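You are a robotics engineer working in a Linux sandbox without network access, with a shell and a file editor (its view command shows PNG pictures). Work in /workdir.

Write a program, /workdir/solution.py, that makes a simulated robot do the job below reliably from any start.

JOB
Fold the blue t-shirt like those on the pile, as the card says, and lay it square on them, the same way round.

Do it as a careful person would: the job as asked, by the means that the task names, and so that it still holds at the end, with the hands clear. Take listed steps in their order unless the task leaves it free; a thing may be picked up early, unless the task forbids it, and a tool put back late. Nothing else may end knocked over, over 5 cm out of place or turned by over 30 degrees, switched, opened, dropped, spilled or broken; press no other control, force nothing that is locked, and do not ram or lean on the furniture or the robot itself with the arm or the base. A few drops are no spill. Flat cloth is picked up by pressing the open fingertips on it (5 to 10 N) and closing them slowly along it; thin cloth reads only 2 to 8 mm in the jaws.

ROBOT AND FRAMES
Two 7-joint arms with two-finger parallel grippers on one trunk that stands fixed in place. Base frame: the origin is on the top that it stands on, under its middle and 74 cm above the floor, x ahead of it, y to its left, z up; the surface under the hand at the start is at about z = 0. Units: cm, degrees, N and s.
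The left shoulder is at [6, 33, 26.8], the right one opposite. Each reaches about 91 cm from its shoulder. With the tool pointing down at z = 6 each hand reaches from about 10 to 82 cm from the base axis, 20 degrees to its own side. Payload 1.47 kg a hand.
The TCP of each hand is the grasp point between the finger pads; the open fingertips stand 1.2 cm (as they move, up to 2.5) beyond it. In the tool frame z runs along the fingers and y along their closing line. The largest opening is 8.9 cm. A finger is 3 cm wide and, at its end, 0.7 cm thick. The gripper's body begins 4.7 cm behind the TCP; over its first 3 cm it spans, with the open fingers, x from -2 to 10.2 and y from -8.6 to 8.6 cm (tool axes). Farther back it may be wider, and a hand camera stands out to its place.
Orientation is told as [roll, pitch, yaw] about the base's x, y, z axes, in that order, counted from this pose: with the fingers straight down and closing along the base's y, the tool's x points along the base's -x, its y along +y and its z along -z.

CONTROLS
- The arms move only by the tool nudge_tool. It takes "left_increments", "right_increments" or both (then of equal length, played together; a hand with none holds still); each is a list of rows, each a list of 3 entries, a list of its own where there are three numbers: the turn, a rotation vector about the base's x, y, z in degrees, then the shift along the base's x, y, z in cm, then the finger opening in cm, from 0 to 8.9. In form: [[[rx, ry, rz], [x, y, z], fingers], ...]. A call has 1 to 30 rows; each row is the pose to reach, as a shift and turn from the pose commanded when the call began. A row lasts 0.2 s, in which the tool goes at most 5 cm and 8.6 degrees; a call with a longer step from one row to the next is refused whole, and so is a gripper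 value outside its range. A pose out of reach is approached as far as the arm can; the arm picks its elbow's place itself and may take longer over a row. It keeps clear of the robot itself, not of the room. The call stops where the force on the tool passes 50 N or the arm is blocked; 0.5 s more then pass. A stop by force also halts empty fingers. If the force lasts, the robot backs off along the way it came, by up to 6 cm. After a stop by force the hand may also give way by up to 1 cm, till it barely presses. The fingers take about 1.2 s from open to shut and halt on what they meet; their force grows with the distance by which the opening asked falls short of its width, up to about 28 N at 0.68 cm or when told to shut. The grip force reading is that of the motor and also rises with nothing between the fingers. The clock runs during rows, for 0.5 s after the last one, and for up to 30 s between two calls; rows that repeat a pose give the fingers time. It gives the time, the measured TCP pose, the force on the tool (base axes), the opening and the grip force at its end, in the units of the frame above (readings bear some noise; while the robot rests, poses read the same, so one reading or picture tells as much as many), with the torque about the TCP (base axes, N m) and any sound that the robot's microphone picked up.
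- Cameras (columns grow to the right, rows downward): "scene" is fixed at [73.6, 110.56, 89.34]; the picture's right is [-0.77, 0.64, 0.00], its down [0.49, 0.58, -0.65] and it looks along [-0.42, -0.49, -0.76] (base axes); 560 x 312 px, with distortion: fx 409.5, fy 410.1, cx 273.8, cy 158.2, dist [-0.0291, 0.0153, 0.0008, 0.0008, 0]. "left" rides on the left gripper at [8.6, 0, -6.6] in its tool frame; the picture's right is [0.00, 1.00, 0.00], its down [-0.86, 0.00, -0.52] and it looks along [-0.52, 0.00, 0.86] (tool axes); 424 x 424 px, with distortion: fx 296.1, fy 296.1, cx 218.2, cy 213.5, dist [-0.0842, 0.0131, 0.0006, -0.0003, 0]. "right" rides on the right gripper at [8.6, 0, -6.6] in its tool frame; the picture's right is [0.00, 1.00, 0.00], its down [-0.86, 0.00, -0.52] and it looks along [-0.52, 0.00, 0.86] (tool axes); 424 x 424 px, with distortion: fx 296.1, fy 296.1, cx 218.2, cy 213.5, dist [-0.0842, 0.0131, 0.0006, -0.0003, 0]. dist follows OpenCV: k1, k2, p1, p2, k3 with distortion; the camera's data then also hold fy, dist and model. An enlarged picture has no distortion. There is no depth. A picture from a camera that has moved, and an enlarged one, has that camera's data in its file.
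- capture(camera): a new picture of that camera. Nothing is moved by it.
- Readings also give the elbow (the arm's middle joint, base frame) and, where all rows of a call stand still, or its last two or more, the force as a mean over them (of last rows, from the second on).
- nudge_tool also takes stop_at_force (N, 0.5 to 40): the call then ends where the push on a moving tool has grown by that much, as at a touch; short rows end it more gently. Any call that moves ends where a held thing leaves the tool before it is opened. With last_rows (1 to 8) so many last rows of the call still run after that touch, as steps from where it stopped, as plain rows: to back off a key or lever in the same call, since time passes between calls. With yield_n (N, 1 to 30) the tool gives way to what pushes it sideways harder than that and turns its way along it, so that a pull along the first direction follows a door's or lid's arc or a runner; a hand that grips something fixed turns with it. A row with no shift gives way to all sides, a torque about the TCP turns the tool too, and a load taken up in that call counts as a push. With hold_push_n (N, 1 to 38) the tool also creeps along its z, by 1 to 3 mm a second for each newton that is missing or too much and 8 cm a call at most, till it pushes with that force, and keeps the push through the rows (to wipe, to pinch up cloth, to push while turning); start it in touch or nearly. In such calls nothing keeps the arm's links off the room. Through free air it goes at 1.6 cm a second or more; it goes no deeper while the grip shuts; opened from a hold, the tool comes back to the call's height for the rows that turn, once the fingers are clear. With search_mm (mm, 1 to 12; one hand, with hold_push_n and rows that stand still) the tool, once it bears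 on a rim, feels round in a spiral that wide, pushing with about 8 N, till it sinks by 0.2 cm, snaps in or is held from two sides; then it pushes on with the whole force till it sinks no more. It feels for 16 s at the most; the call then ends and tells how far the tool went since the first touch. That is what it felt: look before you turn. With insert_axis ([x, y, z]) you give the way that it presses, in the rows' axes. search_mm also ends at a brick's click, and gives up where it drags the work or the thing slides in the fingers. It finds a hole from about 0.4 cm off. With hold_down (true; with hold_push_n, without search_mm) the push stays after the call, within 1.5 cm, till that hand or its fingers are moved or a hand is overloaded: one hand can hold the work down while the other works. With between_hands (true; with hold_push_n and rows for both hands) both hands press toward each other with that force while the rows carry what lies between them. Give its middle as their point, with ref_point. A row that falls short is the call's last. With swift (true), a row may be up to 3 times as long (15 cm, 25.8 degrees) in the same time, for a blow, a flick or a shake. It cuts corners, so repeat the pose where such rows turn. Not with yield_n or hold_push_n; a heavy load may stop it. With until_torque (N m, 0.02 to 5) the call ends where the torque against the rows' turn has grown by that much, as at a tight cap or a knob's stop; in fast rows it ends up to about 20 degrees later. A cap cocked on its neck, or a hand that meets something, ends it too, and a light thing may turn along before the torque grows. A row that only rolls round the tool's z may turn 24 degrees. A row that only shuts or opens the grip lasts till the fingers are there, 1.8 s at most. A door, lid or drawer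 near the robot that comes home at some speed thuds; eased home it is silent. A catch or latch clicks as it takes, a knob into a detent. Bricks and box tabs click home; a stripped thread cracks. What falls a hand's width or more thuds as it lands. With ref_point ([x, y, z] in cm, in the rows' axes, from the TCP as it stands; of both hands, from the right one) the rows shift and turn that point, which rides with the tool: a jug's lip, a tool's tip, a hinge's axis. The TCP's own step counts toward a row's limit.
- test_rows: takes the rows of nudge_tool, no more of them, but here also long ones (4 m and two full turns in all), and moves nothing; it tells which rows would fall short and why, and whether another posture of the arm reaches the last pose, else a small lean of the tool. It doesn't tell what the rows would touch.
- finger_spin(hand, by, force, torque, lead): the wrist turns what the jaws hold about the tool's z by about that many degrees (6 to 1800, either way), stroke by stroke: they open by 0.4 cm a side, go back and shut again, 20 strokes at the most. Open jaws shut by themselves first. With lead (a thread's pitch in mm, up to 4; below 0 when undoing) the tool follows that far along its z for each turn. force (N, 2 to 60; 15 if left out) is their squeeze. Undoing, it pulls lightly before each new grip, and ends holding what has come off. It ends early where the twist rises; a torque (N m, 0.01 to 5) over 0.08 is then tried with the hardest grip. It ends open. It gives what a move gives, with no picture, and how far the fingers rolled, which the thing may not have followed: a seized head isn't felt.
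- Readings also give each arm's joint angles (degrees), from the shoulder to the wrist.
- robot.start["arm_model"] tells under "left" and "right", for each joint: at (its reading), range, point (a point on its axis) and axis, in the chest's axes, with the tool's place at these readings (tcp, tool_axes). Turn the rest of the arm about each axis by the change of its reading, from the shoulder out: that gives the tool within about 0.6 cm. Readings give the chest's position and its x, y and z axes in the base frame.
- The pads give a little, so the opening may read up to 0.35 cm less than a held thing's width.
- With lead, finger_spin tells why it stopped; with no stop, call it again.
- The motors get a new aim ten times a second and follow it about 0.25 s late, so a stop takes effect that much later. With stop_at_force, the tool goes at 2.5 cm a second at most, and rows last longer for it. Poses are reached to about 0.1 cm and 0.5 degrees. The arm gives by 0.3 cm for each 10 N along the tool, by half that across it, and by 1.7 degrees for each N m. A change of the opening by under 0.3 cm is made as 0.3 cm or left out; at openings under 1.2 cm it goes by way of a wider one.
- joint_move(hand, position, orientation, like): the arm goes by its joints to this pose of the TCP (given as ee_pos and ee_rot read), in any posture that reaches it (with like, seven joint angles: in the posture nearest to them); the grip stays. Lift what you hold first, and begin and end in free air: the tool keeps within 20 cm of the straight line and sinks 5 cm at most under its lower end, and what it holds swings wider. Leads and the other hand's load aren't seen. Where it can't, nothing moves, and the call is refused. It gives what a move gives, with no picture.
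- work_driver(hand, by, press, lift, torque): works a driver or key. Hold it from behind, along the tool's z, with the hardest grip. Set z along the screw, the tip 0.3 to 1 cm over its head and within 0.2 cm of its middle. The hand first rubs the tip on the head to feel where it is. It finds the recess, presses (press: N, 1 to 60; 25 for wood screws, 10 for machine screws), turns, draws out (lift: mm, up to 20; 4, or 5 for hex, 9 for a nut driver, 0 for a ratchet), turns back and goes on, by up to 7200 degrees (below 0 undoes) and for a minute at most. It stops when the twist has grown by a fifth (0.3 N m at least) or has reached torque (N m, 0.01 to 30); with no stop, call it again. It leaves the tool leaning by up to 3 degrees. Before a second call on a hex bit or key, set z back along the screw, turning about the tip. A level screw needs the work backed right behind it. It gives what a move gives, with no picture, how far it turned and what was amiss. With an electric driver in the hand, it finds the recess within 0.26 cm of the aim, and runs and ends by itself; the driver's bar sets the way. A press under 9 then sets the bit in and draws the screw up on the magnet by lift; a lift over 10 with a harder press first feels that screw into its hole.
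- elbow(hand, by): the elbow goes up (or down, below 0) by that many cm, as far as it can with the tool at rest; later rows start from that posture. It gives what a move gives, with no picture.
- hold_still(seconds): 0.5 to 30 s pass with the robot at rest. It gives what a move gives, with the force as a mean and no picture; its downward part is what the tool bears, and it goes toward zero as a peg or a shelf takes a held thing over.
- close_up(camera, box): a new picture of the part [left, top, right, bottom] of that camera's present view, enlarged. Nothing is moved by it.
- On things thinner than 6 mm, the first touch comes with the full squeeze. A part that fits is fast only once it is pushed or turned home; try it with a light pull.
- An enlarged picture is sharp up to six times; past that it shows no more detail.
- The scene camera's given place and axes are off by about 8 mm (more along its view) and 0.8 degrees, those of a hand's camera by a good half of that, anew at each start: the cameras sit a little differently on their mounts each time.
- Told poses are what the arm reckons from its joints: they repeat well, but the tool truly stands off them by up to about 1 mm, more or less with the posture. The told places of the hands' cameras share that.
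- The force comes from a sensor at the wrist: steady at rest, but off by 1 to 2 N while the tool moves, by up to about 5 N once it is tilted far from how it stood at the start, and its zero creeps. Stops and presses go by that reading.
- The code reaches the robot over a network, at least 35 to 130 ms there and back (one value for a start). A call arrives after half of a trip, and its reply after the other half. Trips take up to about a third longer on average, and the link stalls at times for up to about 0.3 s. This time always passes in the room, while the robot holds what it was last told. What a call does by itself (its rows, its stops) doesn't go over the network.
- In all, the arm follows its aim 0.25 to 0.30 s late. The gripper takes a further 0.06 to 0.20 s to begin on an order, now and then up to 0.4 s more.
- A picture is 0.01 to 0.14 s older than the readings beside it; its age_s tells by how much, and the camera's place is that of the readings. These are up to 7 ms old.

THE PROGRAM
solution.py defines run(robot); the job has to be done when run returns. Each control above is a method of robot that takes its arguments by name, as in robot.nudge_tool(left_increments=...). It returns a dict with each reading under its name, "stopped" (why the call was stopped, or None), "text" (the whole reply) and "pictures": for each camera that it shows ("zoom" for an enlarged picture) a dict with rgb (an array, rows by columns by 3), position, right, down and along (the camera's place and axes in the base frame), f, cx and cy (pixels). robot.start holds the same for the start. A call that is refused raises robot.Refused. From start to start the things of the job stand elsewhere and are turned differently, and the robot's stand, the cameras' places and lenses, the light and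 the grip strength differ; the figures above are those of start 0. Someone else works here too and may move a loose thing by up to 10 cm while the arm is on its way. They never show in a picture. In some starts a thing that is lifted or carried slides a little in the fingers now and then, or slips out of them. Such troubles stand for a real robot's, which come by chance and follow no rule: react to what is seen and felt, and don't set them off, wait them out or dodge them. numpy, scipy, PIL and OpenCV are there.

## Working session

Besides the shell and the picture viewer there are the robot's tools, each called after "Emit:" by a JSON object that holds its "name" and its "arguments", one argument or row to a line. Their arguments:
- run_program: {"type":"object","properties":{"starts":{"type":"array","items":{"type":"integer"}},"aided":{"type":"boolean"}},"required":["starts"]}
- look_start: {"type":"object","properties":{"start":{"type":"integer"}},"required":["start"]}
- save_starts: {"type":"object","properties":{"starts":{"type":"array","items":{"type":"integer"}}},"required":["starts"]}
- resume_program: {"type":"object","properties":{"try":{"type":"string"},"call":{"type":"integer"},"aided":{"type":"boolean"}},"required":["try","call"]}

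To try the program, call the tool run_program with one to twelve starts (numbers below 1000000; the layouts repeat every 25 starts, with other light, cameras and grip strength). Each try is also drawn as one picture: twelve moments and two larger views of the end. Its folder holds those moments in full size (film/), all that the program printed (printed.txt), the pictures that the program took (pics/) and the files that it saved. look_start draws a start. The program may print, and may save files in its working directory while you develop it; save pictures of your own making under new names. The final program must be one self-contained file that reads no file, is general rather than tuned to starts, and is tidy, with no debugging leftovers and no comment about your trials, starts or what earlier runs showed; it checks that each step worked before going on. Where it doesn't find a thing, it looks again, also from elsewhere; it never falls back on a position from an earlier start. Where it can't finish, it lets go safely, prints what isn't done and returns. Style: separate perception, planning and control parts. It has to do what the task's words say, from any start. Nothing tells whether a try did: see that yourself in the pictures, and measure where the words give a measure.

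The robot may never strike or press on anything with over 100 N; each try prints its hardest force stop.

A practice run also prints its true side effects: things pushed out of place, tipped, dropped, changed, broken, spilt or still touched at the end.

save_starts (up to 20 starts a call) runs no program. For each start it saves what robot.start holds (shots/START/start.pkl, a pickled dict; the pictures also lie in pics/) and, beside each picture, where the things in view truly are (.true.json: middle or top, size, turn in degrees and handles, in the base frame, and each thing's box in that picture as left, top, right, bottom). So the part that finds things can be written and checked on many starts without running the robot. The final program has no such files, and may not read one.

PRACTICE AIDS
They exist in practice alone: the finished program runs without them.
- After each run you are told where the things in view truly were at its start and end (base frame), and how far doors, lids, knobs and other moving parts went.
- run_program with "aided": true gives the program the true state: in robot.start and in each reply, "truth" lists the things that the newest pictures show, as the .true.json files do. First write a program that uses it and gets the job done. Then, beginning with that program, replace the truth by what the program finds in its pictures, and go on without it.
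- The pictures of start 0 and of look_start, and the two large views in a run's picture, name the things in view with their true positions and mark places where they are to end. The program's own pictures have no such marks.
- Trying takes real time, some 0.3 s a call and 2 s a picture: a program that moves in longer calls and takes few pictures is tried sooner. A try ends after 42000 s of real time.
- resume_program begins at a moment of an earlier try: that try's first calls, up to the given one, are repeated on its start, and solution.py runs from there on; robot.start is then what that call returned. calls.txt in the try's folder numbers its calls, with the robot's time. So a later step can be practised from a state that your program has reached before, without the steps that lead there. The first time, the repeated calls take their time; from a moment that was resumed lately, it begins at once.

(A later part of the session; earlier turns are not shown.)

```bash
cd /workdir; cat src/d_control.py
```

```text
# ------------------------------------------------------------------- control

class Arms:
    """Both arms, moved by their fingertips in the working frame."""

    FINGER = 2.5
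    HAND_LENGTH = 27.2
    WRIST_OFFSET = 7.6
    WRIST_RANGE = (19.0, 62.5)

    def __init__(self, robot):
        self.robot = robot
        self.state = robot.start
        self.model = robot.start["arm_model"]
        self.aims = {}
        self.camera_bias = {}
        self.set_frame(0.0)

    def set_frame(self, angle):
        for aim in self.aims.values():
            aim.tip = spin(self.angle - angle).apply(aim.tip)
            aim.lean = spin(self.angle - angle).apply(at(aim.lean, 0))[:2]
            aim.yaw += self.angle - angle
        self.angle = angle
        self.to_base = spin(angle)
        chest = np.array(self.state["chest position"])
        self.shoulders = {hand: spin(-angle).apply(chest + self.model[hand]["point"][0]) for hand in HANDS}

    def call(self, name, **arguments):
        try:
            reply = getattr(self.robot, name)(**arguments)
        except self.robot.Refused as refusal:
            raise Trouble(f"{name} was refused: {refusal}")
        if "left_ee_pos" in reply:
            self.state = reply
        return reply

    def picture(self, camera):
        data = self.call("capture", camera=camera)["pictures"][camera]
        return Picture(data, self.to_base.inv(), self.camera_bias.get(camera, (0.0, 0.0)))

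    def measured(self, hand):
        return (np.array(self.state[hand + "_ee_pos"], float),
                Rotation.from_euler("xyz", self.state[hand + "_ee_rot"], degrees=True))

    def tip(self, hand):
        position, turn = self.measured(hand)
        return self.to_base.inv().apply(position - self.FINGER * turn.apply(UP))

    def force(self, hand):
        return self.to_base.inv().apply(self.state[hand + "_wrist_force"])

    def holds(self, hand, thickness=0.09):
        return self.aims[hand].opening == 0 and self.state[hand + "_opening"] > thickness

    def contorted(self, hand):
        angles = self.state[hand + "_joint angles"]
        return max(abs(angles[2]), abs(angles[4])) > 25

    def azimuth(self, hand, xy):
        return bearing(self.to_base.apply(at(xy, 0) - self.shoulders[hand])) - self.angle

    def leaning(self, hand, aim):
        """The hand's turn: as asked, but leaning as far as the arm's reach and the trunk demand."""
        turn = Rotation.from_rotvec(np.cross(UP, at(aim.lean, 0)), degrees=True) * spin(aim.yaw + 180)
        ahead = at(heading(-self.angle), 0)
        own_side = self.to_base.apply(aim.tip)[1] * (1 if hand == "left" else -1)
        lacking = np.interp(own_side, (-3, 4), (15, 7)) - (aim.tip + self.HAND_LENGTH * turn.apply(UP)) @ ahead
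        crowding = np.clip(lacking / self.HAND_LENGTH, 0, 0.7)
        turn = Rotation.from_rotvec(np.cross(UP, ahead) * np.arcsin(crowding)) * turn
        offset = aim.tip - self.shoulders[hand]
        hinge = np.cross(unit(at(offset, 0)), UP)
        angles = np.radians(np.arange(-40, 110, 0.5))
        backs = Rotation.from_rotvec(angles[:, None] * hinge).apply(turn.apply(UP))
        wrists = offset + self.HAND_LENGTH * backs + self.WRIST_OFFSET * np.cross(hinge, backs)
        stretch = np.linalg.norm(wrists, axis=1)
        excess = np.maximum(0, np.maximum(self.WRIST_RANGE[0] - stretch, stretch - self.WRIST_RANGE[1]))
        excess += np.maximum(0, 12.0 - wrists @ unit(at(offset, 0)))
        return Rotation.from_rotvec(angles[np.argmin(excess + 5.0 * abs(angles))] * hinge) * turn

    def levelled(self, hand, aim):
        """The aim, turned as little as it takes for both fingertips of a leaning hand to touch."""
        def cost(yaw):
            tilt = abs(self.leaning(hand, Aim(yaw=yaw, lean=0).after(aim)).apply([0, 1, 0])[2])
            return 1000 * max(0.0, tilt - 0.1) + abs(yaw - aim.yaw)

        return Aim(yaw=min(aim.yaw + np.arange(-90, 91, 10), key=cost)).after(aim)

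    def pose(self, hand, aim):
        turn = self.to_base * self.leaning(hand, aim)
        return self.to_base.apply(aim.tip) + self.FINGER * turn.apply(UP), turn

    def swing(self, hand, aim):
        """Take an empty hand there by its joints, elbow up and wrist in the middle of its range."""
        position, turn = self.pose(hand, aim)
        sense = np.sign(self.model[hand]["axis"][0][2])
        azimuth = self.azimuth(hand, aim.tip)
        like = [sense * (azimuth + self.angle), -15, 0, 90, 0, 80, sense * wrap(azimuth - aim.yaw)]
        self.call("joint_move", hand=hand, position=position.tolist(),
                  orientation=turn.as_euler("xyz", degrees=True).tolist(), like=[float(q) for q in like])
        self.aims[hand] = aim

    def relax(self, hand):
        """Bring the arm back to its usual posture, if it finds a way there."""
        try:
            self.swing(hand, self.aims[hand])
        except Trouble:
            pass

    def leg(self, starts, goals, speed, least_rows):
        """Poses from the starts to the goals, one a row, within the limits of a row."""
        longest = max(np.linalg.norm(goals[hand].tip - starts[hand].tip) for hand in goals)
        count = max(least_rows, int(np.ceil(longest / (0.2 * speed))))

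        def poses(share):
            aims = {hand: starts[hand].toward(goals[hand], share) for hand in goals}
            return {hand: (*self.pose(hand, aim), aim.opening) for hand, aim in aims.items()}

        rows, last = [], poses(0.0)
        for index in range(1, count + 1):
            following = poses(index / count)
            turns = {hand: (following[hand][1] * last[hand][1].inv()).as_rotvec() for hand in goals}
            parts = int(np.ceil(max(max(np.linalg.norm(following[hand][0] - last[hand][0]) / 4.8,
                                        np.degrees(np.linalg.norm(turns[hand])) / 8.0, 0.1) for hand in goals)))
            for share in np.arange(1, parts + 1) / parts:
                rows.append({hand: ((1 - share) * last[hand][0] + share * following[hand][0],
                                    Rotation.from_rotvec(share * turns[hand]) * last[hand][1],
                                    following[hand][2]) for hand in goals})
            last = following
        return rows

    def move(self, *stations, **options):
        """Go through the stations: dicts of an Aim for each hand that moves, with speed (cm/s) or rows."""
        hands = [hand for hand in HANDS if any(hand in station for station in stations)]
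        aims, rows = {hand: self.aims[hand] for hand in hands}, []
        for station in stations:
            goals = {hand: station.get(hand, Aim()).after(aims[hand]) for hand in hands}
            rows += self.leg(aims, goals, station.get("speed", 22.0), station.get("rows", 1))
            aims = goals
        origins = {hand: self.measured(hand) for hand in hands}
        stopped = None
        while rows and not stopped:
            rows = self.lead_in(origins, rows[0]) + rows
            batch, rows = rows[:30], rows[30:]
            increments = {hand + "_increments": [
                [(row[hand][1] * origins[hand][1].inv()).as_rotvec(degrees=True).tolist(),
                 (row[hand][0] - origins[hand][0]).tolist(), float(np.clip(row[hand][2], 0, WIDE))]
                for row in batch] for hand in hands}
            stopped = self.call("nudge_tool", **increments, **options)["stopped"]
            for hand in hands:
                on_track = distance(self.measured(hand)[0], batch[-1][hand][0]) < 0.8
                origins[hand] = batch[-1][hand][:2] if on_track else self.measured(hand)
        for hand in hands:
            astray = stopped or np.linalg.norm(self.tip(hand) - aims[hand].tip) > 1.5
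            self.aims[hand] = Aim(self.tip(hand)).after(aims[hand]) if astray else aims[hand]
        return stopped

    @staticmethod
    def lead_in(origins, row):
        """Rows that bridge the gap if the hands stand too far from the first row."""
        turns = {hand: (row[hand][1] * turn.inv()).as_rotvec() for hand, (_, turn) in origins.items()}
        parts = int(np.ceil(max(max(np.linalg.norm(row[hand][0] - origins[hand][0]) / 4.98,
                                    np.degrees(np.linalg.norm(turns[hand])) / 8.55) for hand in origins)))
        return [{hand: (position + (row[hand][0] - position) * index / parts,
                        Rotation.from_rotvec(turns[hand] * index / parts) * turn, row[hand][2])
                 for hand, (position, turn) in origins.items()} for index in range(1, parts)]
```

```bash
cd /workdir; sed -n 1,250p src/e_job.py
```

```text
class Job:
    """The steps of the job, each checked before the next."""

    def __init__(self, robot):
        self.arms = Arms(robot)
        self.site = None
        self.outline = None
        self.on_pile = False
        self.pile_under_top = Placement([0, 0], 0)

    # -- looking

    def survey(self):
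        """Find the pile, the table's edge and its end; two views of the pile tell how the camera sits."""
        arms = self.arms
        arms.swing("right", Aim([36, -40, 35], 0, WIDE, 0))
        for spot, yaw in (([37, 40], 15), ([25, 58], 15), ([45, 25], 0), ([40, 55], -30)):
            arms.swing("left", Aim(at(spot, 58), yaw, WIDE, -31 * heading(yaw)))
            pile = find_pile(arms.picture("left")) or find_pile(arms.picture("scene"))
            if pile is None:
                continue
            sightings = []
            for turn in (120, 0):
                self.go({"left": Site.lookout(pile.outer(PRINT_ON_PILE), 56, pile.angle + turn)})
                sightings.append(find_pile(arms.picture("left"), pile.origin))
            if all(sightings):
                shift = (sightings[0].origin - sightings[1].origin) @ pile.axes.T
                bias = np.linalg.solve(Placement([0, 0], 120).axes.T - np.eye(2), shift)
                arms.camera_bias["left"] = bias * (np.linalg.norm(bias) < 2)
            picture = arms.picture("left")
            pile = find_pile(picture, pile.origin)
            edge = pile and find_edge(picture, pile, (17, 45), (-50, 25))
            if edge:
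                break
        else:
            raise Trouble("the pile and the table's edge were not found")
        room = free_run(picture, Placement(pile.origin, edge.angle + 90), (21, 50))
        frame = Placement([0, 0], edge.angle)
        pile = Placement(frame.inner(pile.origin), pile.angle - edge.angle)
        arms.set_frame(edge.angle)
        self.site = Site(frame.inner(edge.origin)[0], pile.origin[1] + room, pile, arms.shoulders)

    def view_from(self, lookout, hand="left"):
        """A picture of that hand's camera. The other hand makes way unless it holds the shirt."""
        arms, idle = self.arms, other(hand)
        self.go({hand: lookout} if arms.holds(idle) else {hand: lookout, idle: self.site.rest(idle)})
        for arm in HANDS:
            if arms.contorted(arm) and not arms.holds(arm):
                arms.relax(arm)
        if distance(arms.tip(hand), lookout.tip) > 8:
            raise Trouble(f"the {hand} hand has no room to look")
        return arms.picture(hand)

    def look(self, height=0.5, lookout=None, hand="left"):
        """The shirt's outline on the bare table."""
        site = self.site
        picture = self.view_from(lookout or site.overview(hand), hand)
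        self.outline = TopView(picture, site.edge, (site.bed.origin[1] - 35, site.pile_start - 0.4), height).cloth()
        return self.outline

    def look_at_heap(self):
        """A near view of the shirt, wherever it lies on the table. If no hand sees it there, it may be on the pile."""
        for hand in HANDS:
            try:
                heap = self.look(hand=hand).points.mean(0)
            except Trouble:
                continue
            return self.look(0.5, Site.lookout([self.site.edge - 22, heap[1]], 46))
        self.on_pile = True
        raise Trouble("the shirt is not in view")

    def look_at_pile(self, expected):
        for shift, height in ((0, 50), (-18, 58), (12, 58)):
            top = find_pile(self.view_from(Site.lookout(expected + [0, shift], height)), expected)
            if top:
                self.site.pile = Placement(top.outer(self.pile_under_top.origin), top.angle + self.pile_under_top.angle)
                return self.site.pile
        raise Trouble("the pile is not in view")

    def look_at_stack(self, height):
        site = self.site
        picture = self.view_from(Site.lookout(site.pile.origin, 52))
        return TopView(picture, site.edge + 3, site.pile.origin[1] + np.array([-26, 26]), height).cloth()

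    # -- handling

    def go(self, *stations):
        stopped = self.arms.move(*stations)
        if stopped:
            raise Trouble(stopped)

    def carry(self, *stations):
        self.go(*stations)
        for hand in HANDS:
            if self.arms.aims[hand].opening == 0 and not self.arms.holds(hand):
                raise Trouble(f"the {hand} hand has no cloth in it")

    def touch(self, grips, force, approach=14.0):
        arms = self.arms
        grips = {hand: arms.levelled(hand, grip) for hand, grip in grips.items()}
        self.go({hand: Aim(grip.tip + approach * UP).after(grip) for hand, grip in grips.items()},
                {hand: Aim(grip.tip + 2.2 * UP) for hand, grip in grips.items()})
        for hand, grip in grips.items():
            if distance(arms.tip(hand)[:2], grip.tip[:2]) > 1.5:
                raise Trouble(f"the {hand} hand does not get there")
            arms.move({hand: Aim(at(grip.tip, -1.5)), "speed": 2.5}, stop_at_force=force)

    def pinch(self, grips, thickness=0.15):
        """Pinch up that much cloth; a hand that gets less tries again farther in."""
        arms = self.arms
        for approach in (14.0, 4.0, 4.0):
            self.touch(grips, 5.0, approach)
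            self.go({hand: Aim(arms.aims[hand].tip - 0.14 * UP) for hand in grips},
                    {hand: Aim(opening=0) for hand in grips})
            grips = {hand: Aim(grip.tip + at(self.outline.inward(grip.tip[:2]), 0)).after(grip)
                     for hand, grip in grips.items() if not arms.holds(hand, thickness)}
            if not grips:
                return
            self.go({hand: Aim(arms.aims[hand].tip + 0.5 * UP, opening=grip.opening) for hand, grip in grips.items()})
        raise Trouble("the fingers get no hold of the cloth")

    def held_spots(self, frame):
        return {hand: frame.inner(self.arms.tip(hand)[:2]) for hand in HANDS}

    def release(self, wipes):
        """Let go, stroking the pinched edge flat on the way out."""
        ends = {hand: self.arms.aims[hand].tip + at(wipe, 0) for hand, wipe in wipes.items()}
        ends = {hand: at(end, max(end[2], self.site.floor(end) + 1.5)) for hand, end in ends.items()}
        self.go({hand: Aim(opening=2.5) for hand in ends},
                {**{hand: Aim(end) for hand, end in ends.items()}, "speed": 8.0},
                {hand: Aim(end + 12 * UP) for hand, end in ends.items()})

    def slide(self, hand, places, spot):
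        """Press two fingertips on that spot of a flat thing and slide it from the first place through the others."""
        arms, start = self.arms, places[0]
        self.touch({hand: Aim(self.site.above(start.outer(spot), 0), start.angle + 90, WIDE, 0)}, 3.5)
        yaw, height = arms.aims[hand].yaw, arms.tip(hand)[2]
        arms.move({hand: Aim(), "rows": 3},
                  *[{hand: Aim(at(place.outer(spot), height), yaw + place.angle - start.angle), "speed": 11.0, "rows": 3}
                    for place in places[1:]], hold_push_n=7.0)
        lifted = {hand: Aim(at(arms.tip(hand), 14))}
        if arms.move(lifted):
            self.go(lifted)

    def put_down(self):
        """Lay whatever the hands still hold on the bare table, and take them away."""
        arms, site = self.arms, self.site
        holding = [hand for hand in HANDS if arms.holds(hand)]
        if len(holding) == 2:
            middle = at(site.free_spot(), 40)
            arms.move({hand: Aim(at(arms.tip(hand), 40)) for hand in HANDS},
                      both(Aim(middle + [0, 16, 0], lean=0), Aim(middle - [0, 16, 0], lean=0)))
        for hand in HANDS:
            if hand not in holding[:1]:
                self.withdraw(hand)
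        for hand in holding[:1]:
            self.on_pile = False
            spot = site.free_spot()
            arms.move({hand: Aim(at(arms.tip(hand), 62), lean=0)}, {hand: Aim(at(spot - [0, 6], 72))}, {"rows": 3},
                      {hand: Aim(at(spot + [0, 12], 6))})
            self.withdraw(hand)

    def withdraw(self, hand):
        tip = self.arms.tip(hand)
        self.arms.move({hand: Aim(at(tip, max(tip[2], self.site.floor(tip) + 1)), opening=4.0)},
                       {hand: Aim(at(tip, max(tip[2], 25)))}, {hand: self.site.rest(hand)})

    def take_off_pile(self):
        """Lift a shirt that lies badly off the pile: by what hangs over most, or else by its chest."""
        site = self.site
        self.on_pile = False
        self.outline = self.look_at_stack(PILE_TOP)
        overhang = (abs(site.pile.inner(self.outline.rim)) - PILE_HALF).max(1)
        spot = self.outline.rim[overhang.argmax()]
        spot = spot + 2 * self.outline.inward(spot) if overhang.max() > 8 else site.pile.outer([-12, 0])
        self.pinch({"left": site.grip("left", spot, site.pile.angle + 90, 4.5)})
        self.put_down()

    # -- making room

    def slide_pile(self, goal):
        pile = self.look_at_pile(self.site.pile.origin)
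        for _ in range(4):
            if distance(pile.origin, goal.origin) < 1.6:
                return
            self.slide("left", [pile, goal], [-0.5, -3])
            pile = self.look_at_pile(goal.origin)
        raise Trouble("the pile does not slide")

    def push_pile_home(self):
        """With the fingertips against the lowest shirt's side, so that the top one is left as it lies."""
        site = self.site
        for _ in range(6):
            if distance(site.pile.origin, site.home.origin) < 2.8:
                return
            side, shift = next_push(site)
            behind = unit(side)
            start = site.pile.origin + side + 4.7 * behind
            end = start - 4 * behind + shift
            self.go({"left": Aim(at(start, 16), 45 + wrap(bearing(side) - 45, 180), WIDE, 15 * behind)},
                    {"left": Aim(at(start, -0.5)), "speed": 12.0}, {"left": Aim(at(end, -0.5)), "speed": 8.0},
                    {"left": Aim(at(end + 3 * behind, 0))}, {"left": Aim(at(end + 3 * behind, 14))})
            self.look_at_pile(site.pile.origin + shift)
        raise Trouble("pushing does not get it there")

    # -- opening the heap

    def take_end(self, corner):
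        """The right hand takes a corner; the left one fetches it first if it lies too far off."""
        site = self.site
        if distance(corner.origin, site.shoulders["right"]) > 82 or site.crowding("right", corner.origin) > 3:
            spot = np.array([site.edge - 18, site.clearing[1] - 12])
            self.go({"right": site.rest("right")})
            self.pinch({"left": site.corner_grip("left", corner)})
            self.carry({"left": Aim(at(corner.origin, 20))}, {"left": Aim(at(spot + [0, 8], 30))},
                       {"left": Aim(at(spot, 2))})
            self.release({"left": (0, -3)})
            corner = min(self.look().corners(), key=lambda found: distance(found.origin, spot))
        self.go({"left": site.rest("left")})
        self.pinch({"right": site.corner_grip("right", corner)})

    def take_tail(self):
        """The shirt hangs out from the right hand and trails on the table; the left takes its far end."""
        site = self.site
        self.carry({"right": Aim(at((self.arms.tip("right")[:2] + site.clearing) / 2, 22))},
                   {"right": Aim(at(site.clearing, 80), 90, lean=0)}, {"rows": 4},
                   {"right": Aim(at(site.clearing + TAIL_DRAG, 48)), "speed": 18})
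        self.pinch({"left": site.corner_grip("left", tail_end(self.look()))})

    def spread(self, slack=None):
        """Raise both held points and draw them gently apart. Gives the length of cloth between them."""
        arms, site = self.arms, self.site
        middle = np.array([site.edge + 3, site.bed.origin[1] + 39])

        def apart(width, **pace):
            return both(Aim(at(middle + [0, width / 2], 56), 90, lean=0),
                        Aim(at(middle - [0, width / 2], 56), 90, lean=0), **pace)

        self.carry({hand: Aim(at(arms.tip(hand), max(arms.tip(hand)[2], 16))) for hand in HANDS},
                   apart(slack or np.clip(distance(arms.tip("left"), arms.tip("right")), 40, 56)))
        arms.move(apart(80, speed=2.5), stop_at_force=2.0)
        if not all(arms.holds(hand) for hand in HANDS):
            raise Trouble("the shirt slipped out while it was spread")
        return distance(arms.tip("left"), arms.tip("right"))

    def drape(self, span, slack):
        """Lay what hangs between the hands on the table, its lowest part outermost and that much of its top in folds.
```

```bash
cd /workdir; sed -n 251,480p src/e_job.py
```

```text
        The right hand lets go and looks."""
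        site = self.site
        right = np.array([site.edge - 34, site.bed.origin[1] + 5])
        left = right + [0, span - 1.5]
        back = [0.4 * excess(slack - 30), 0]
        self.carry(both(Aim(at(left + [24, 0], 44)), Aim(at(right + [24, 0], 44))),
                   both(Aim(at(left, slack)), Aim(at(right, slack)), speed=16),
                   both(Aim(site.above(left + back, 5)), Aim(at(right + back, 3))))
        self.release({"right": (0, -2)})
        return self.look(hand="right")

    def take_by_side(self):
        """From a corner in the right hand, regrip till it has a shoulder and the left the very corner of the hem.

        Under both sleeves hangs the whole hem. Under a sleeve and the opposite hem corner hangs the other
        sleeve, with its shoulder and the collar."""
        site = self.site
        self.take_tail()
        hem = None
        for _ in range(6):
            self.mind_time()
            span = self.spread()
            diagonal = bool(hem) or span > 76.5
            outline = self.drape(span, 29 if diagonal else 37)
            corners = outline.corners()
            lowest = max(corners, key=lambda corner: corner.origin[0] - 0.1 * corner.width)
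            dropped = min(corners, key=lambda corner: corner.origin[1])
            shirt = diagonal and find_shoulder(outline, lowest.origin)
            if shirt:
                self.pinch({"right": Aim(at(shirt.outer(SHOULDER_GRIP), 0), shirt.angle + 90, 3.5, 0)})
                return self.spread()
            hem = find_hem(outline, site.edge - 24) if span > 52 else None
            if not hem and span > 60 and lowest.origin[1] < dropped.origin[1] + span / 2:
                self.pinch({"right": site.corner_grip("right", lowest)})
                continue
            self.release({"left": (0, 0)})
            if hem or span > 60:
                left = site.corner_grip("left", hem[1], 90) if hem else site.corner_grip("left", lowest)
                self.pinch(both(left, site.corner_grip("right", dropped)))
            else:
                self.take_end(lowest)
                self.take_tail()
        raise Trouble("the shirt does not come untangled")

    def lay_out(self, span, overreach):
        """Draw the shirt onto the table; the side that lies beyond the hands comes to lie on top."""
        self.carry(*laying_path(self.site, span, overreach))
        self.release({"left": (2.5 if overreach else -1.5, 0), "right": (-1.5, 0)})
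        shirt = OpenShirt(self.look(), self.site.bed)
        if shirt.miss > 2.5 or distance(shirt.inner(shirt.corner), HEM_CORNER) > 5:
            raise Trouble("the shirt does not lie open")
        return shirt

    def turn_over(self, shirt):
        """Lift the open shirt by both ends of its outer fold line and lay it out on its other face."""
        shoulder = -shirt.outline.extent(shirt.collar, -90, FOLD_GRIP)
        ends = {"left": shirt.hem.outer([-1.9, shirt.hem.inner(shirt.corner)[1] + HEM_CORNER[0] - FOLD_GRIP]),
                "right": shirt.collar.outer([FOLD_GRIP, shoulder + 1.9])}
        self.pinch({hand: self.site.grip(hand, end, shirt.angle) for hand, end in ends.items()})
        self.carry({hand: Aim(at(end - [4, 0], 16)) for hand, end in ends.items()},
                   {hand: Aim(at(end - [4, 0], 44)) for hand, end in ends.items()})
        length = distance(*ends.values())
        return self.lay_out(np.clip(self.spread(length) - 1, length + 0.5, length + 4), 0.0)

    def open_out(self):
        """Bring the shirt to lie open, back up, with its inner side and sleeve folded in."""
        self.take_end(loose_end(self.look_at_heap(), self.site))
        span = self.take_by_side()
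        shirt = self.turn_over(self.lay_out(min(span - 1, 63), 6.5))
        if shirt.outline.shows_print():
            shirt = self.turn_over(shirt)
        if shirt.outline.shows_print():
            raise Trouble("the shirt does not lie on its front")
        return shirt

    # -- folding

    def fold_outer_side(self, shirt):
        """Turn the outer side in by its hem corner and its sleeve's root; that draws the sleeve onto the table."""
        site = self.site
        grips = {"left": site.grip("left", shirt.corner - [1.5, 1.8] @ shirt.axes, shirt.angle),
                 "right": site.grip("right", shirt.outer([22.5, 12]), shirt.angle)}
        spots = {hand: shirt.inner(grip.tip[:2]) for hand, grip in grips.items()}
        if min(across for across, _ in spots.values()) < FOLD_HALF + 4:
            raise Trouble("the outer side does not lie on the table")
        folds = {"left": 2 * FOLD_HALF - shirt.outline.extent(shirt, 180, -60) + 1.4,
                 "right": 1.5 * FOLD_HALF - 0.5 * shirt.outline.extent(shirt, 180, -12) + 1.5}
        self.pinch(grips)
        self.carry(*turning_over(shirt, spots, folds))
        self.release({hand: -2 * shirt.axes[0] for hand in HANDS})
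        return Strip(self.look(1.0), site.bed)

    def fold_outer_sleeve(self, strip):
        """Roll what sticks out of the sleeve over onto the back."""
        site = self.site
        points = strip.inner(strip.outline.points)
        points = points[points[:, 1] < 22]
        if points[:, 0].max() < FOLD_HALF + 2:
            return strip
        tip = np.array([points[:, 0].max() - 1.6, points[points[:, 0] > points[:, 0].max() - 2.5, 1].mean()])
        self.pinch({"right": site.grip("right", strip.outer(tip), strip.angle)})
        self.carry(*[{"right": Aim(at(strip.outer([across, tip[1]]), height)), "speed": 13.0}
                     for across, height in ((tip[0] - 2, 6), (11, 10), (3, 9), (-2.5, 5.5), (-4.0, 3))])
        self.release({"right": -4.5 * strip.axes[0]})
        return Strip(self.look(1.0), site.bed)

    def fold_across(self, strip):
        """Carry the shoulders over to the hem, so that the hem ends up behind and the front on top."""
        arms, site = self.arms, self.site
        widths = strip.sides(range(8, 62, 3)).sum(1)
        if widths.max() > 33 or widths.min() < 25:
            raise Trouble("the sides are not folded in evenly")
        flat = arms.picture("scene")
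        self.pinch({hand: Aim(at(strip.outer(spot), 0), strip.angle, 3.8, 0)
                    for hand, spot in shoulder_spots(site, strip).items()}, 0.25)
        start = Placement((arms.tip("left") + arms.tip("right"))[:2] / 2, strip.angle)
        across, down = strip.inner(start.origin)
        travel = 2 * (FOLD_LENGTH - down) - FOLD_LOSS
        line = folding_line(site, strip, start.origin, travel)
        self.carry(*drawing_back(start, line, self.held_spots(start)))

        trailing = strip.inner(line.origin)[1] + np.array([37, 50])
        middle = np.diff(strip.sides(np.arange(*trailing, 2))).mean() / 2
        drift = sideways_shift(flat, arms.picture("scene"), strip, trailing)
        line = Placement(line.origin, bearing(strip.outer([across + middle + drift - 0.3, trailing.mean()]) - line.origin) - 90)
        self.carry(*carrying_over(line, self.held_spots(line), travel))
        self.release({hand: 5 * line.axes[1] for hand in HANDS})

        parcel = Parcel(self.look(1.5))
        if abs(parcel.size - FOLDED_SIZE).max() > 2.0 or parcel.bulge() > 1.4:
            raise Trouble("the shirt is not folded to size")
        return parcel

    # -- putting it on the pile

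    def turn_round(self, parcel):
        """Slide the folded shirt to its stand, turning it the way round of the pile."""
        stand = self.site.stand
        for _ in range(4):
            self.slide("right", turning_path(self.site, parcel, stand), [3, -2])
            parcel = Parcel(self.look(1.5, Site.lookout(stand.origin, 48)))
            if abs(wrap(stand.angle - parcel.angle)) < 7 and distance(stand.origin, parcel.origin) < 2.5:
                return parcel
        raise Trouble("the folded shirt did not turn")

    def stack(self, parcel):
        """Tow the folded shirt up onto the pile by both ends of the side next to it, with all layers in the grip."""
        pile = self.site.pile
        hem = 2 * parcel.size[0] - HEM_CORNER[1] + 2
        lengthwise = {"left": hem + 3.0 - parcel.size[0] / 2, "right": parcel.size[0] / 2 - 2.6}
        spots = {hand: np.array([x, parcel.outline.extent(parcel, 90, -x) - 1.9]) for hand, x in lengthwise.items()}
        self.pinch({hand: Aim(at(parcel.outer(spot), 0.8), parcel.angle, 4.5, 8 * parcel.axes[1])
                    for hand, spot in spots.items()}, 0.65)
        self.on_pile = True
        self.carry(*towing(parcel, pile, self.held_spots(parcel)))
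        self.release({hand: 1.5 * pile.axes[1] for hand in HANDS})

    def check_stack(self, parcel, bare_pile):
        pile = self.site.pile
        stack = self.look_at_stack(PILE_TOP + 1.0)
        place = parcel.placed_on(bare_pile, stack)
        signs = np.array([[1, 1], [1, -1], [-1, -1], [-1, 1]])
        misses = pile.inner(place.outer(signs * parcel.size / 2)) - signs * FOLDED_SIZE / 2
        if max(abs(misses).max(), (abs(pile.inner(stack.rim)) - FOLDED_SIZE / 2).max()) > 2.4:
            raise Trouble("the shirt does not lie square on the pile")
        top = self.look_at_pile(pile.origin)
        self.pile_under_top = Placement(top.inner(pile.origin), pile.angle - top.angle)
        self.site.pile = pile

    # -- the whole job

    def attempt(self):
        site = self.site
        self.slide_pile(site.parking)
        strip = self.fold_outer_sleeve(self.fold_outer_side(self.open_out()))
        parcel = self.turn_round(self.fold_across(strip))
        self.slide_pile(site.loading(parcel))
        bare_pile = self.look_at_stack(PILE_TOP)
        self.stack(parcel)
        self.check_stack(parcel, bare_pile)

    def mind_time(self):
        if self.arms.state["clock"] > TIME_LIMIT:
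            raise TimeUp("time is up")

    def fold_and_stack(self):
        """Whenever a step fails, the shirt is put down and opened out anew."""
        for count in range(ATTEMPTS):
            self.mind_time()
            try:
                if count:
                    self.start_over()
                return self.attempt()
            except Trouble as trouble:
                print(f"Attempt {count + 1} failed: {trouble}.")
        raise Trouble("no attempt worked")

    def start_over(self):
        self.put_down()
        if self.on_pile:
            self.take_off_pile()

    def tidy_up(self):
        """Let go of everything, bring the pile back to its place and take the hands away."""
        if any(self.arms.holds(hand) for hand in HANDS):
            self.put_down()
        try:
            if self.on_pile:
                self.push_pile_home()
            else:
                self.slide_pile(self.site.home)
        finally:
            for hand in HANDS:
                self.withdraw(hand)


def run(robot):
    job = Job(robot)
    try:
        job.survey()
        job.fold_and_stack()
    except (Trouble, TimeUp) as reason:
        print(f"Not done: the shirt does not lie neatly folded on the pile ({reason}).")
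    try:
        if job.site:
            job.tidy_up()
    except Trouble as reason:
        print(f"Not done: the pile may not be back in its place ({reason}).")
```

```bash
cd /workdir; cat dev/dbg.py dev/f1.py dev/r1.py dev/mk.sh dev/ed.py dev/lg.sh dev/tv.py dev/pv.py dev/sites.py; ls runs | tail -20; ls runs/029*
```

```text
# ---- development only
import time, pickle, json, os, traceback
np.set_printoptions(precision=1,suppress=True,linewidth=200)
def log(*a): print(*a,file=open('log.txt','a'))
_call=Arms.call
DEV={}
def _dcall(s,name,**k):
    t=time.time(); s.n=getattr(s,'n',0)+1; DEV['arms']=s
    try: r=_call(s,name,**k)
    except Trouble as e:
        log(f'#{s.n} REFUSED',e); raise
    if name in('capture','close_up'):
        out=[]
        for th in r.get('truth') or []:
            if th['name']=='blue t-shirt':
                s.P=P=s.to_base.inv().apply(np.array(th['own_corners']+[th['neck']])); out+=['TRUTH',*P,'open',th['lies_open'],'top',th['top_z'],{k:v for k,v in th.items() if k not in('name','centre','corners','top_z','own_corners','lies_open','neck','box')} or '']
            elif th['name'].startswith('folded') and th['centre'][2]>2: out+=['PILE',s.to_base.inv().apply(th['centre'])[:2],round(wrap(th['yaw']-90-s.angle,180),1)]
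        log(f"#{s.n} pic {k.get('camera')}",*out)
    else:
        extra=[l for l in r['text'].split('\n') if 'reach' in l or 'short' in l or 'sound' in l or 'heard' in l]
        log(f"#{s.n} {name[:5]} real {time.time()-t:.0f} t={s.state['clock']}",*[f"| {h[0]} {s.tip(h)} F{s.force(h)} o{s.state[h+'_opening']} q{[int(q) for q in s.state[h+'_joint angles']]}" for h in HANDS if h+'_increments' in k or k.get('hand')==h],(r.get('stopped') or '')[:110],*extra)
    return r
Arms.call=_dcall
def fmt(o):
    if isinstance(o,Placement): return f"<{o.origin} {o.angle:.1f} {getattr(o,'size','')}{round(getattr(o,'width',0)) or ''}>"
    if isinstance(o,Aim): return f"Aim({o.tip} y{o.yaw and round(o.yaw)})"
    if isinstance(o,(tuple,list)): return '('+' '.join(fmt(x) for x in o)+')'
    if isinstance(o,dict): return ' '.join(k[0]+':'+fmt(v) for k,v in o.items())
    if isinstance(o,float): return f'{o:.1f}'
    return str(o) if isinstance(o,(str,int,np.ndarray)) else ''
def enc(o):
    if isinstance(o,dict): return {k:enc(v) for k,v in o.items()}
    if isinstance(o,list): return [enc(v) for v in o]
    if type(o).__name__ in globals() and hasattr(o,'__dict__') and not isinstance(o,Rotation): return ('@'+type(o).__name__,enc(o.__dict__))
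    return o
def dec(o):
    if isinstance(o,tuple) and len(o)==2 and isinstance(o[0],str) and o[0][0]=='@':
        x=object.__new__(globals()[o[0][1:]]); x.__dict__.update(dec(o[1])); return x
    if isinstance(o,dict): return {k:dec(v) for k,v in o.items()}
    if isinstance(o,list): return [dec(v) for v in o]
    return o
def _wrap(name,f,job=False):
    def g(*a,**k):
        if job:
            j=a[0]; n=getattr(j.arms,'n',0); log('>>',name,fmt(a[1:])); DEV['step']=name if name not in('pinch','look','slide') else DEV.get('step')
            if name not in('pinch','look','slide'): pickle.dump(enc(dict(angle=j.arms.angle,aims=j.arms.aims,site=j.site,n=n,bias=j.arms.camera_bias)),open(f'ck_{n:03d}_{name}.pkl','wb'))
        try: r=f(*a,**k)
        except Exception as e:
            log('!!',name,repr(e)[:150]); raise
        if fmt(r): log('  =',name,fmt(r))
        if name in('open_out','fold_outer_side','fold_outer_sleeve'): prof(r)
        return r
    return g
for _n in list(vars(Job)):
    if _n[0]!='_' and callable(getattr(Job,_n)) and _n not in('go','carry','touch','release','look','view_from','mind_time','look_at_pile','look_at_stack','held_spots','look_at_heap','withdraw'): setattr(Job,_n,_wrap(_n,getattr(Job,_n),True))
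for _n in 'find_pile find_edge find_collar loose_end tail_end find_hem find_shoulder folding_line free_run sideways_shift next_push'.split():
    if _n in globals(): globals()[_n]=_wrap(_n,globals()[_n])
Parcel.bulge=_wrap('bulge',Parcel.bulge)
Parcel.placed_on=_wrap('placed_on',Parcel.placed_on)
_shirt=TopView.cloth
def _dshirt(v,*a,**k):
    o=None
    try: o=_shirt(v,*a,**k); return o
    finally:
        A=DEV['arms']; np.savez_compressed(f"top_{A.n:03d}_{DEV['step']}.npz",rgb=v.rgb.astype(np.uint8),o=v.xy[0,0],mask=o.mask if o else is_blue(v.rgb),P=getattr(A,'P',np.zeros((0,3))))
TopView.cloth=_dshirt
_carry=Job.carry
def _dcarry(j,*st,**k):
    try: _carry(j,*st,**k)
    finally:
        if DEV['step'] in FILM: j.arms.picture('scene')
Job.carry=_dcarry
FILM=('stack',);FILM0=('turn_over','lay_out','fold_outer_side','fold_outer_sleeve','fold_across','stack_by_fold','stack_by_sides','stack')
def restore(job,d,ck):
    import glob
    c=dec(pickle.load(open(f'/workdir/runs/{d}/{ck}.pkl','rb')))
    job.arms.set_frame(c['angle']); job.arms.aims=c['aims']; job.site=c['site']; job.arms.camera_bias=c.get('bias',{'left':np.array([0.8,0])}); job.arms.n=c['n']; DEV['arms']=job.arms
def prof(s):
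    vs=range(6,66,6); sd=Strip.sides(s,vs); log('  frame',fmt(s),'miss',round(s.miss,1),'len',s.outline.extent(s,90,0),'corner',s.inner(s.corner) if hasattr(s,'corner') else ''); log('  inner',sd[:,0]); log('  outer',sd[:,1]); log('  width',sd.sum(1)); return s
def check(j):
    DEV['step']='check'; s=j.site
    TopView(j.view_from(Site.lookout(s.pile.origin,50)),s.edge,s.pile.origin[1]+np.array([-40,30]),4.5).cloth()
ATTEMPTS=1; TIME_LIMIT=200
_run=run
_survey=Job.survey
def _s(j):
    _survey(j); s=j.site; log('site',s.edge,fmt(s.pile),fmt(s.bed)); log('end',s.end,'park',fmt(s.parking),'clear',s.clearing,'stand',fmt(s.stand),'bias',j.arms.camera_bias)
Job.survey=_s
def run(robot):
    log(time.ctime())
    try: _run(robot)
    except Exception: log(traceback.format_exc()[-900:])
    DEV['arms'].picture('scene'); log('END',time.ctime())
def run(robot):
    j=Job(robot); log(time.ctime()); restore(j,'026_start13','ck_129_stack'); s=j.site; a=j.arms; e=s.edge
    log('site',s.edge,fmt(s.pile),fmt(s.bed)); DEV['step']='x'
    try:
        bare=j.look_at_stack(PILE_TOP)
        parcel=Parcel(j.look(1.5,Site.lookout(s.stand.origin+[0,6],48))); log(fmt(parcel))
        j.stack(parcel); j.square_up(parcel,bare); a.picture('scene')
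        j.push_pile_home(); j.look_at_stack(5.1)
        a.picture('scene')
    except Exception: log(traceback.format_exc()[-600:])
    log('END',time.ctime())
#!/bin/bash
cd /workdir
cat src/[a-e]_*.py dev/dbg.py $1 > solution.py
python -c "exec(open('solution.py').read())"; python -m pyflakes solution.py 2>/dev/null; date
import os
os.chdir('/workdir')
def sub(f,a,b,n=1):
    s=open(f).read(); assert s.count(a)>=1,(f,a); open(f,'w').write(s.replace(a,b) if n==0 else s.replace(a,b,n))
def between(f,a,b,new):
    s=open(f).read(); i=s.index(a); j=s.index(b,i) if b else len(s); open(f,'w').write(s[:i]+new+s[j:])
A,B,C,D,E=['src/'+x for x in('a_base.py','b_sight.py','c_plan.py','d_control.py','e_job.py')]
#!/bin/bash
sed -e 's/ q\[[^]]*\]//g' -e 's/stopped in row \([0-9]*\) (\([a-z]*\) hand): the force on the tool changed.*/TOUCH/' -e 's/  */ /g' -e 's/\[ /[/g' -e 's/ \]/]/g' -e 's/nudge real/n/' /workdir/runs/$1/log.txt | cut -c1-${2:-200}
# tv.py COLS SCALE PATTERN RUNS : top views with outlines and true corners
from lib import *
import types
cols,k,pat=int(sys.argv[1]),float(sys.argv[2]),sys.argv[3]; ims=[];names=[]
for d in [x for g in sys.argv[4:] for x in sorted(glob.glob('/workdir/runs/'+g))]:
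    m=re.search(r'site .*> <\[ *(\S+) +(\S+?) *\]',open(d+'/log.txt').read()); y0=float(m.group(2)) if m else 6
    for f in sorted(glob.glob(d+'/top_*.npz')):
        if not re.search(pat,os.path.basename(f)): continue
        z=np.load(f); v=types.SimpleNamespace(rgb=z['rgb'].astype(float),STEP=0.25); h,w=v.rgb.shape[:2]
        v.xy=lattice((0,h*.25),(0,w*.25),.25)+z['o']; yr=(y0-10,y0+80)
        if w<290: yr=(v.xy[0,0,1],v.xy[0,-1,1])
        D=Draw(v,yr,k); D.outline(types.SimpleNamespace(mask=z['mask']))
        for p,t in zip(z['P'],['hA','hB','tB','tA','n']): D.dot(p,(255,255,255),t,2)
        ims.append(D.im); names.append(d.split('start')[-1]+' '+os.path.basename(f)[4:-4])
mont(ims,cols,'/workdir/v/a.png',names)
# pv.py RUN COLS [camera] : the run's pictures, with v/a.png in front
import sys,glob,cv2
from mont import mont
fs=sorted(glob.glob(f'/workdir/runs/{sys.argv[1]}/pics/*_{sys.argv[3] if len(sys.argv)>3 else "scene"}.png'))[1:]
if len(sys.argv)>4: fs=fs[-int(sys.argv[4]):]
mont([cv2.convertScaleAbs(cv2.imread(f),alpha=1.3) for f in fs],int(sys.argv[2]),'/workdir/v/b.png',[f.split('/')[-1] for f in fs])
import time
exec(''.join(open('/workdir/src/'+f).read() for f in('a_base.py','b_sight.py','c_plan.py')))
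np.set_printoptions(precision=1,suppress=True)
L={0:(62.1,110.6,(40.3,71.1),-4.8),11:(52.1,94.6,(29.1,65.1),0),15:(52,94.6,(27.8,56.1),-.7),23:(56.6,83.5,(34.9,48),4.1),
1:(41.8,99.5,(21.1,62.5),4),3:(42.1,109.4,(21,80.4),1.7),8:(41.8,100,(16.8,61.1),3),10:(41.8,90.1,(19.9,53.6),1),22:(41.8,104,(19.3,72.2),9.2),
6:(36.4,95.3,(15.2,56.8),2.7),13:(36.4,94.9,(11.9,65.9),5.5),19:(36.4,115.3,(11.4,85.3),2),21:(36.9,114.8,(12.9,78.3),-2.9)}
def site(k):
    e,end,p,a=L[k]; sh=dict(left=np.array([6,33.]),right=np.array([6,-33.])) if k in(0,11,15,23) else dict(left=np.array([-19.1,27.6]),right=np.array([27.6,-19.1]))
    return Site(e,end,Placement(p,a),sh)
if __name__=='__main__':
  for k in L:
    t=time.time(); s=site(k); ld=s.loading(s.stand)
    print(k,s.edge,'home',s.home.origin,'bed',s.bed.origin,'mast',round(distance(s.bed.outer([-12.6,4.8]),s.mast),1),'park',s.parking.origin,'stand',s.stand.origin,s.stand.angle,'load',ld.origin,'R',round(distance(ld.outer([15.5,12]),s.shoulders['right'])),'L',round(distance(ld.outer([-9,12]),s.shoulders['left'])),'clear',s.clearing,round(time.time()-t,2))
020_start10
020_start13
020_start19
020_start23
020_start3
021_start13
022_start13
023_start13
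024_start13
025_start13
026_start13
027_start13
028_start1
028_start10
028_start15
028_start21
029_start26
029_start40
029_start48
029_start56
runs/029_start26:
calls.txt
ck_000_survey.pkl
ck_008_attempt.pkl
ck_008_fold_and_stack.pkl
ck_008_slide_pile.pkl
ck_028_open_out.pkl
ck_033_take_end.pkl
ck_037_take_by_side.pkl
ck_037_take_tail.pkl
ck_044_spread.pkl
ck_046_drape.pkl
ck_056_spread.pkl
ck_058_drape.pkl
ck_065_spread.pkl
ck_067_lay_out.pkl
ck_073_turn_over.pkl
ck_078_spread.pkl
ck_080_lay_out.pkl
ck_086_fold_outer_side.pkl
ck_098_fold_outer_sleeve.pkl
ck_106_fold_across.pkl
ck_118_slide_pile.pkl
ck_118_tidy_up.pkl
film
film.png
log.txt
pics
printed.txt
solution.py
top_030_open_out.npz
top_033_open_out.npz
top_041_take_tail.npz
top_051_drape.npz
top_062_drape.npz
top_073_lay_out.npz
top_086_lay_out.npz
top_098_fold_outer_side.npz
top_106_fold_outer_sleeve.npz
top_118_fold_across.npz

runs/029_start40:
calls.txt
ck_000_survey.pkl
ck_008_attempt.pkl
ck_008_fold_and_stack.pkl
ck_008_slide_pile.pkl
ck_016_open_out.pkl
ck_021_take_end.pkl
ck_025_take_by_side.pkl
ck_025_take_tail.pkl
ck_032_spread.pkl
ck_034_drape.pkl
ck_044_spread.pkl
ck_046_drape.pkl
ck_056_spread.pkl
ck_058_drape.pkl
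ck_066_spread.pkl
ck_068_lay_out.pkl
ck_073_turn_over.pkl
ck_078_spread.pkl
ck_080_lay_out.pkl
ck_085_fold_outer_side.pkl
ck_093_fold_outer_sleeve.pkl
ck_100_fold_across.pkl
ck_100_slide_pile.pkl
ck_100_tidy_up.pkl
film
film.png
log.txt
pics
printed.txt
solution.py
top_019_open_out.npz
top_021_open_out.npz
top_029_take_tail.npz
top_039_drape.npz
top_051_drape.npz
top_063_drape.npz
top_073_lay_out.npz
top_085_lay_out.npz
top_093_fold_outer_side.npz
top_100_fold_outer_sleeve.npz

runs/029_start48:
calls.txt
ck_000_survey.pkl
ck_008_attempt.pkl
ck_008_fold_and_stack.pkl
ck_008_slide_pile.pkl
ck_016_open_out.pkl
ck_021_take_end.pkl
ck_025_take_by_side.pkl
ck_025_take_tail.pkl
ck_032_spread.pkl
ck_034_drape.pkl
ck_044_spread.pkl
ck_046_drape.pkl
ck_056_spread.pkl
ck_058_drape.pkl
ck_066_spread.pkl
ck_068_lay_out.pkl
ck_074_turn_over.pkl
ck_079_spread.pkl
ck_081_lay_out.pkl
ck_086_fold_outer_side.pkl
ck_094_fold_outer_sleeve.pkl
ck_101_fold_across.pkl
ck_109_put_down.pkl
ck_109_tidy_up.pkl
ck_114_slide_pile.pkl
film
film.png
log.txt
pics
printed.txt
solution.py
top_019_open_out.npz
top_021_open_out.npz
top_029_take_tail.npz
top_039_drape.npz
top_051_drape.npz
top_063_drape.npz
top_074_lay_out.npz
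top_086_lay_out.npz
top_094_fold_outer_side.npz
top_101_fold_outer_sleeve.npz

runs/029_start56:
calls.txt
ck_000_survey.pkl
ck_008_attempt.pkl
ck_008_fold_and_stack.pkl
ck_008_slide_pile.pkl
ck_020_open_out.pkl
ck_025_take_end.pkl
ck_029_take_by_side.pkl
ck_029_take_tail.pkl
ck_037_spread.pkl
ck_039_drape.pkl
ck_050_spread.pkl
ck_052_drape.pkl
ck_060_spread.pkl
ck_062_lay_out.pkl
ck_068_turn_over.pkl
ck_073_spread.pkl
ck_075_lay_out.pkl
ck_081_fold_outer_side.pkl
ck_089_fold_outer_sleeve.pkl
ck_097_fold_across.pkl
ck_108_slide_pile.pkl
ck_108_tidy_up.pkl
film
film.png
log.txt
pics
printed.txt
solution.py
top_022_open_out.npz
top_025_open_out.npz
top_034_take_tail.npz
top_044_drape.npz
top_057_drape.npz
top_068_lay_out.npz
top_081_lay_out.npz
top_089_fold_outer_side.npz
top_097_fold_outer_sleeve.npz
top_108_fold_across.npz
```

```bash
cd /workdir; python dev/tv.py 4 1.1 'lay_out|fold_outer|fold_across' '029_start26' '029_start40' '029_start56' '029_start48'; ls runs/029_start26/pics | head -50
```

```text
000_left.json
000_left.png
000_right.json
000_right.png
000_scene.json
000_scene.png
004_left.json
004_left.png
006_left.json
006_left.png
009_left.json
009_left.png
010_left.json
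010_left.png
013_left.json
013_left.png
023_left.json
023_left.png
025_left.json
025_left.png
033_left.json
033_left.png
036_left.json
036_left.png
038_left.json
038_left.png
042_left.json
042_left.png
053_left.json
053_left.png
068_right.json
068_right.png
083_right.json
083_right.png
097_left.json
097_left.png
112_left.json
112_left.png
126_left.json
126_left.png
136_left.json
136_left.png
137_scene.json
137_scene.png
144_scene.json
144_scene.png
150_left.json
150_left.png
153_left.json
153_left.png
```

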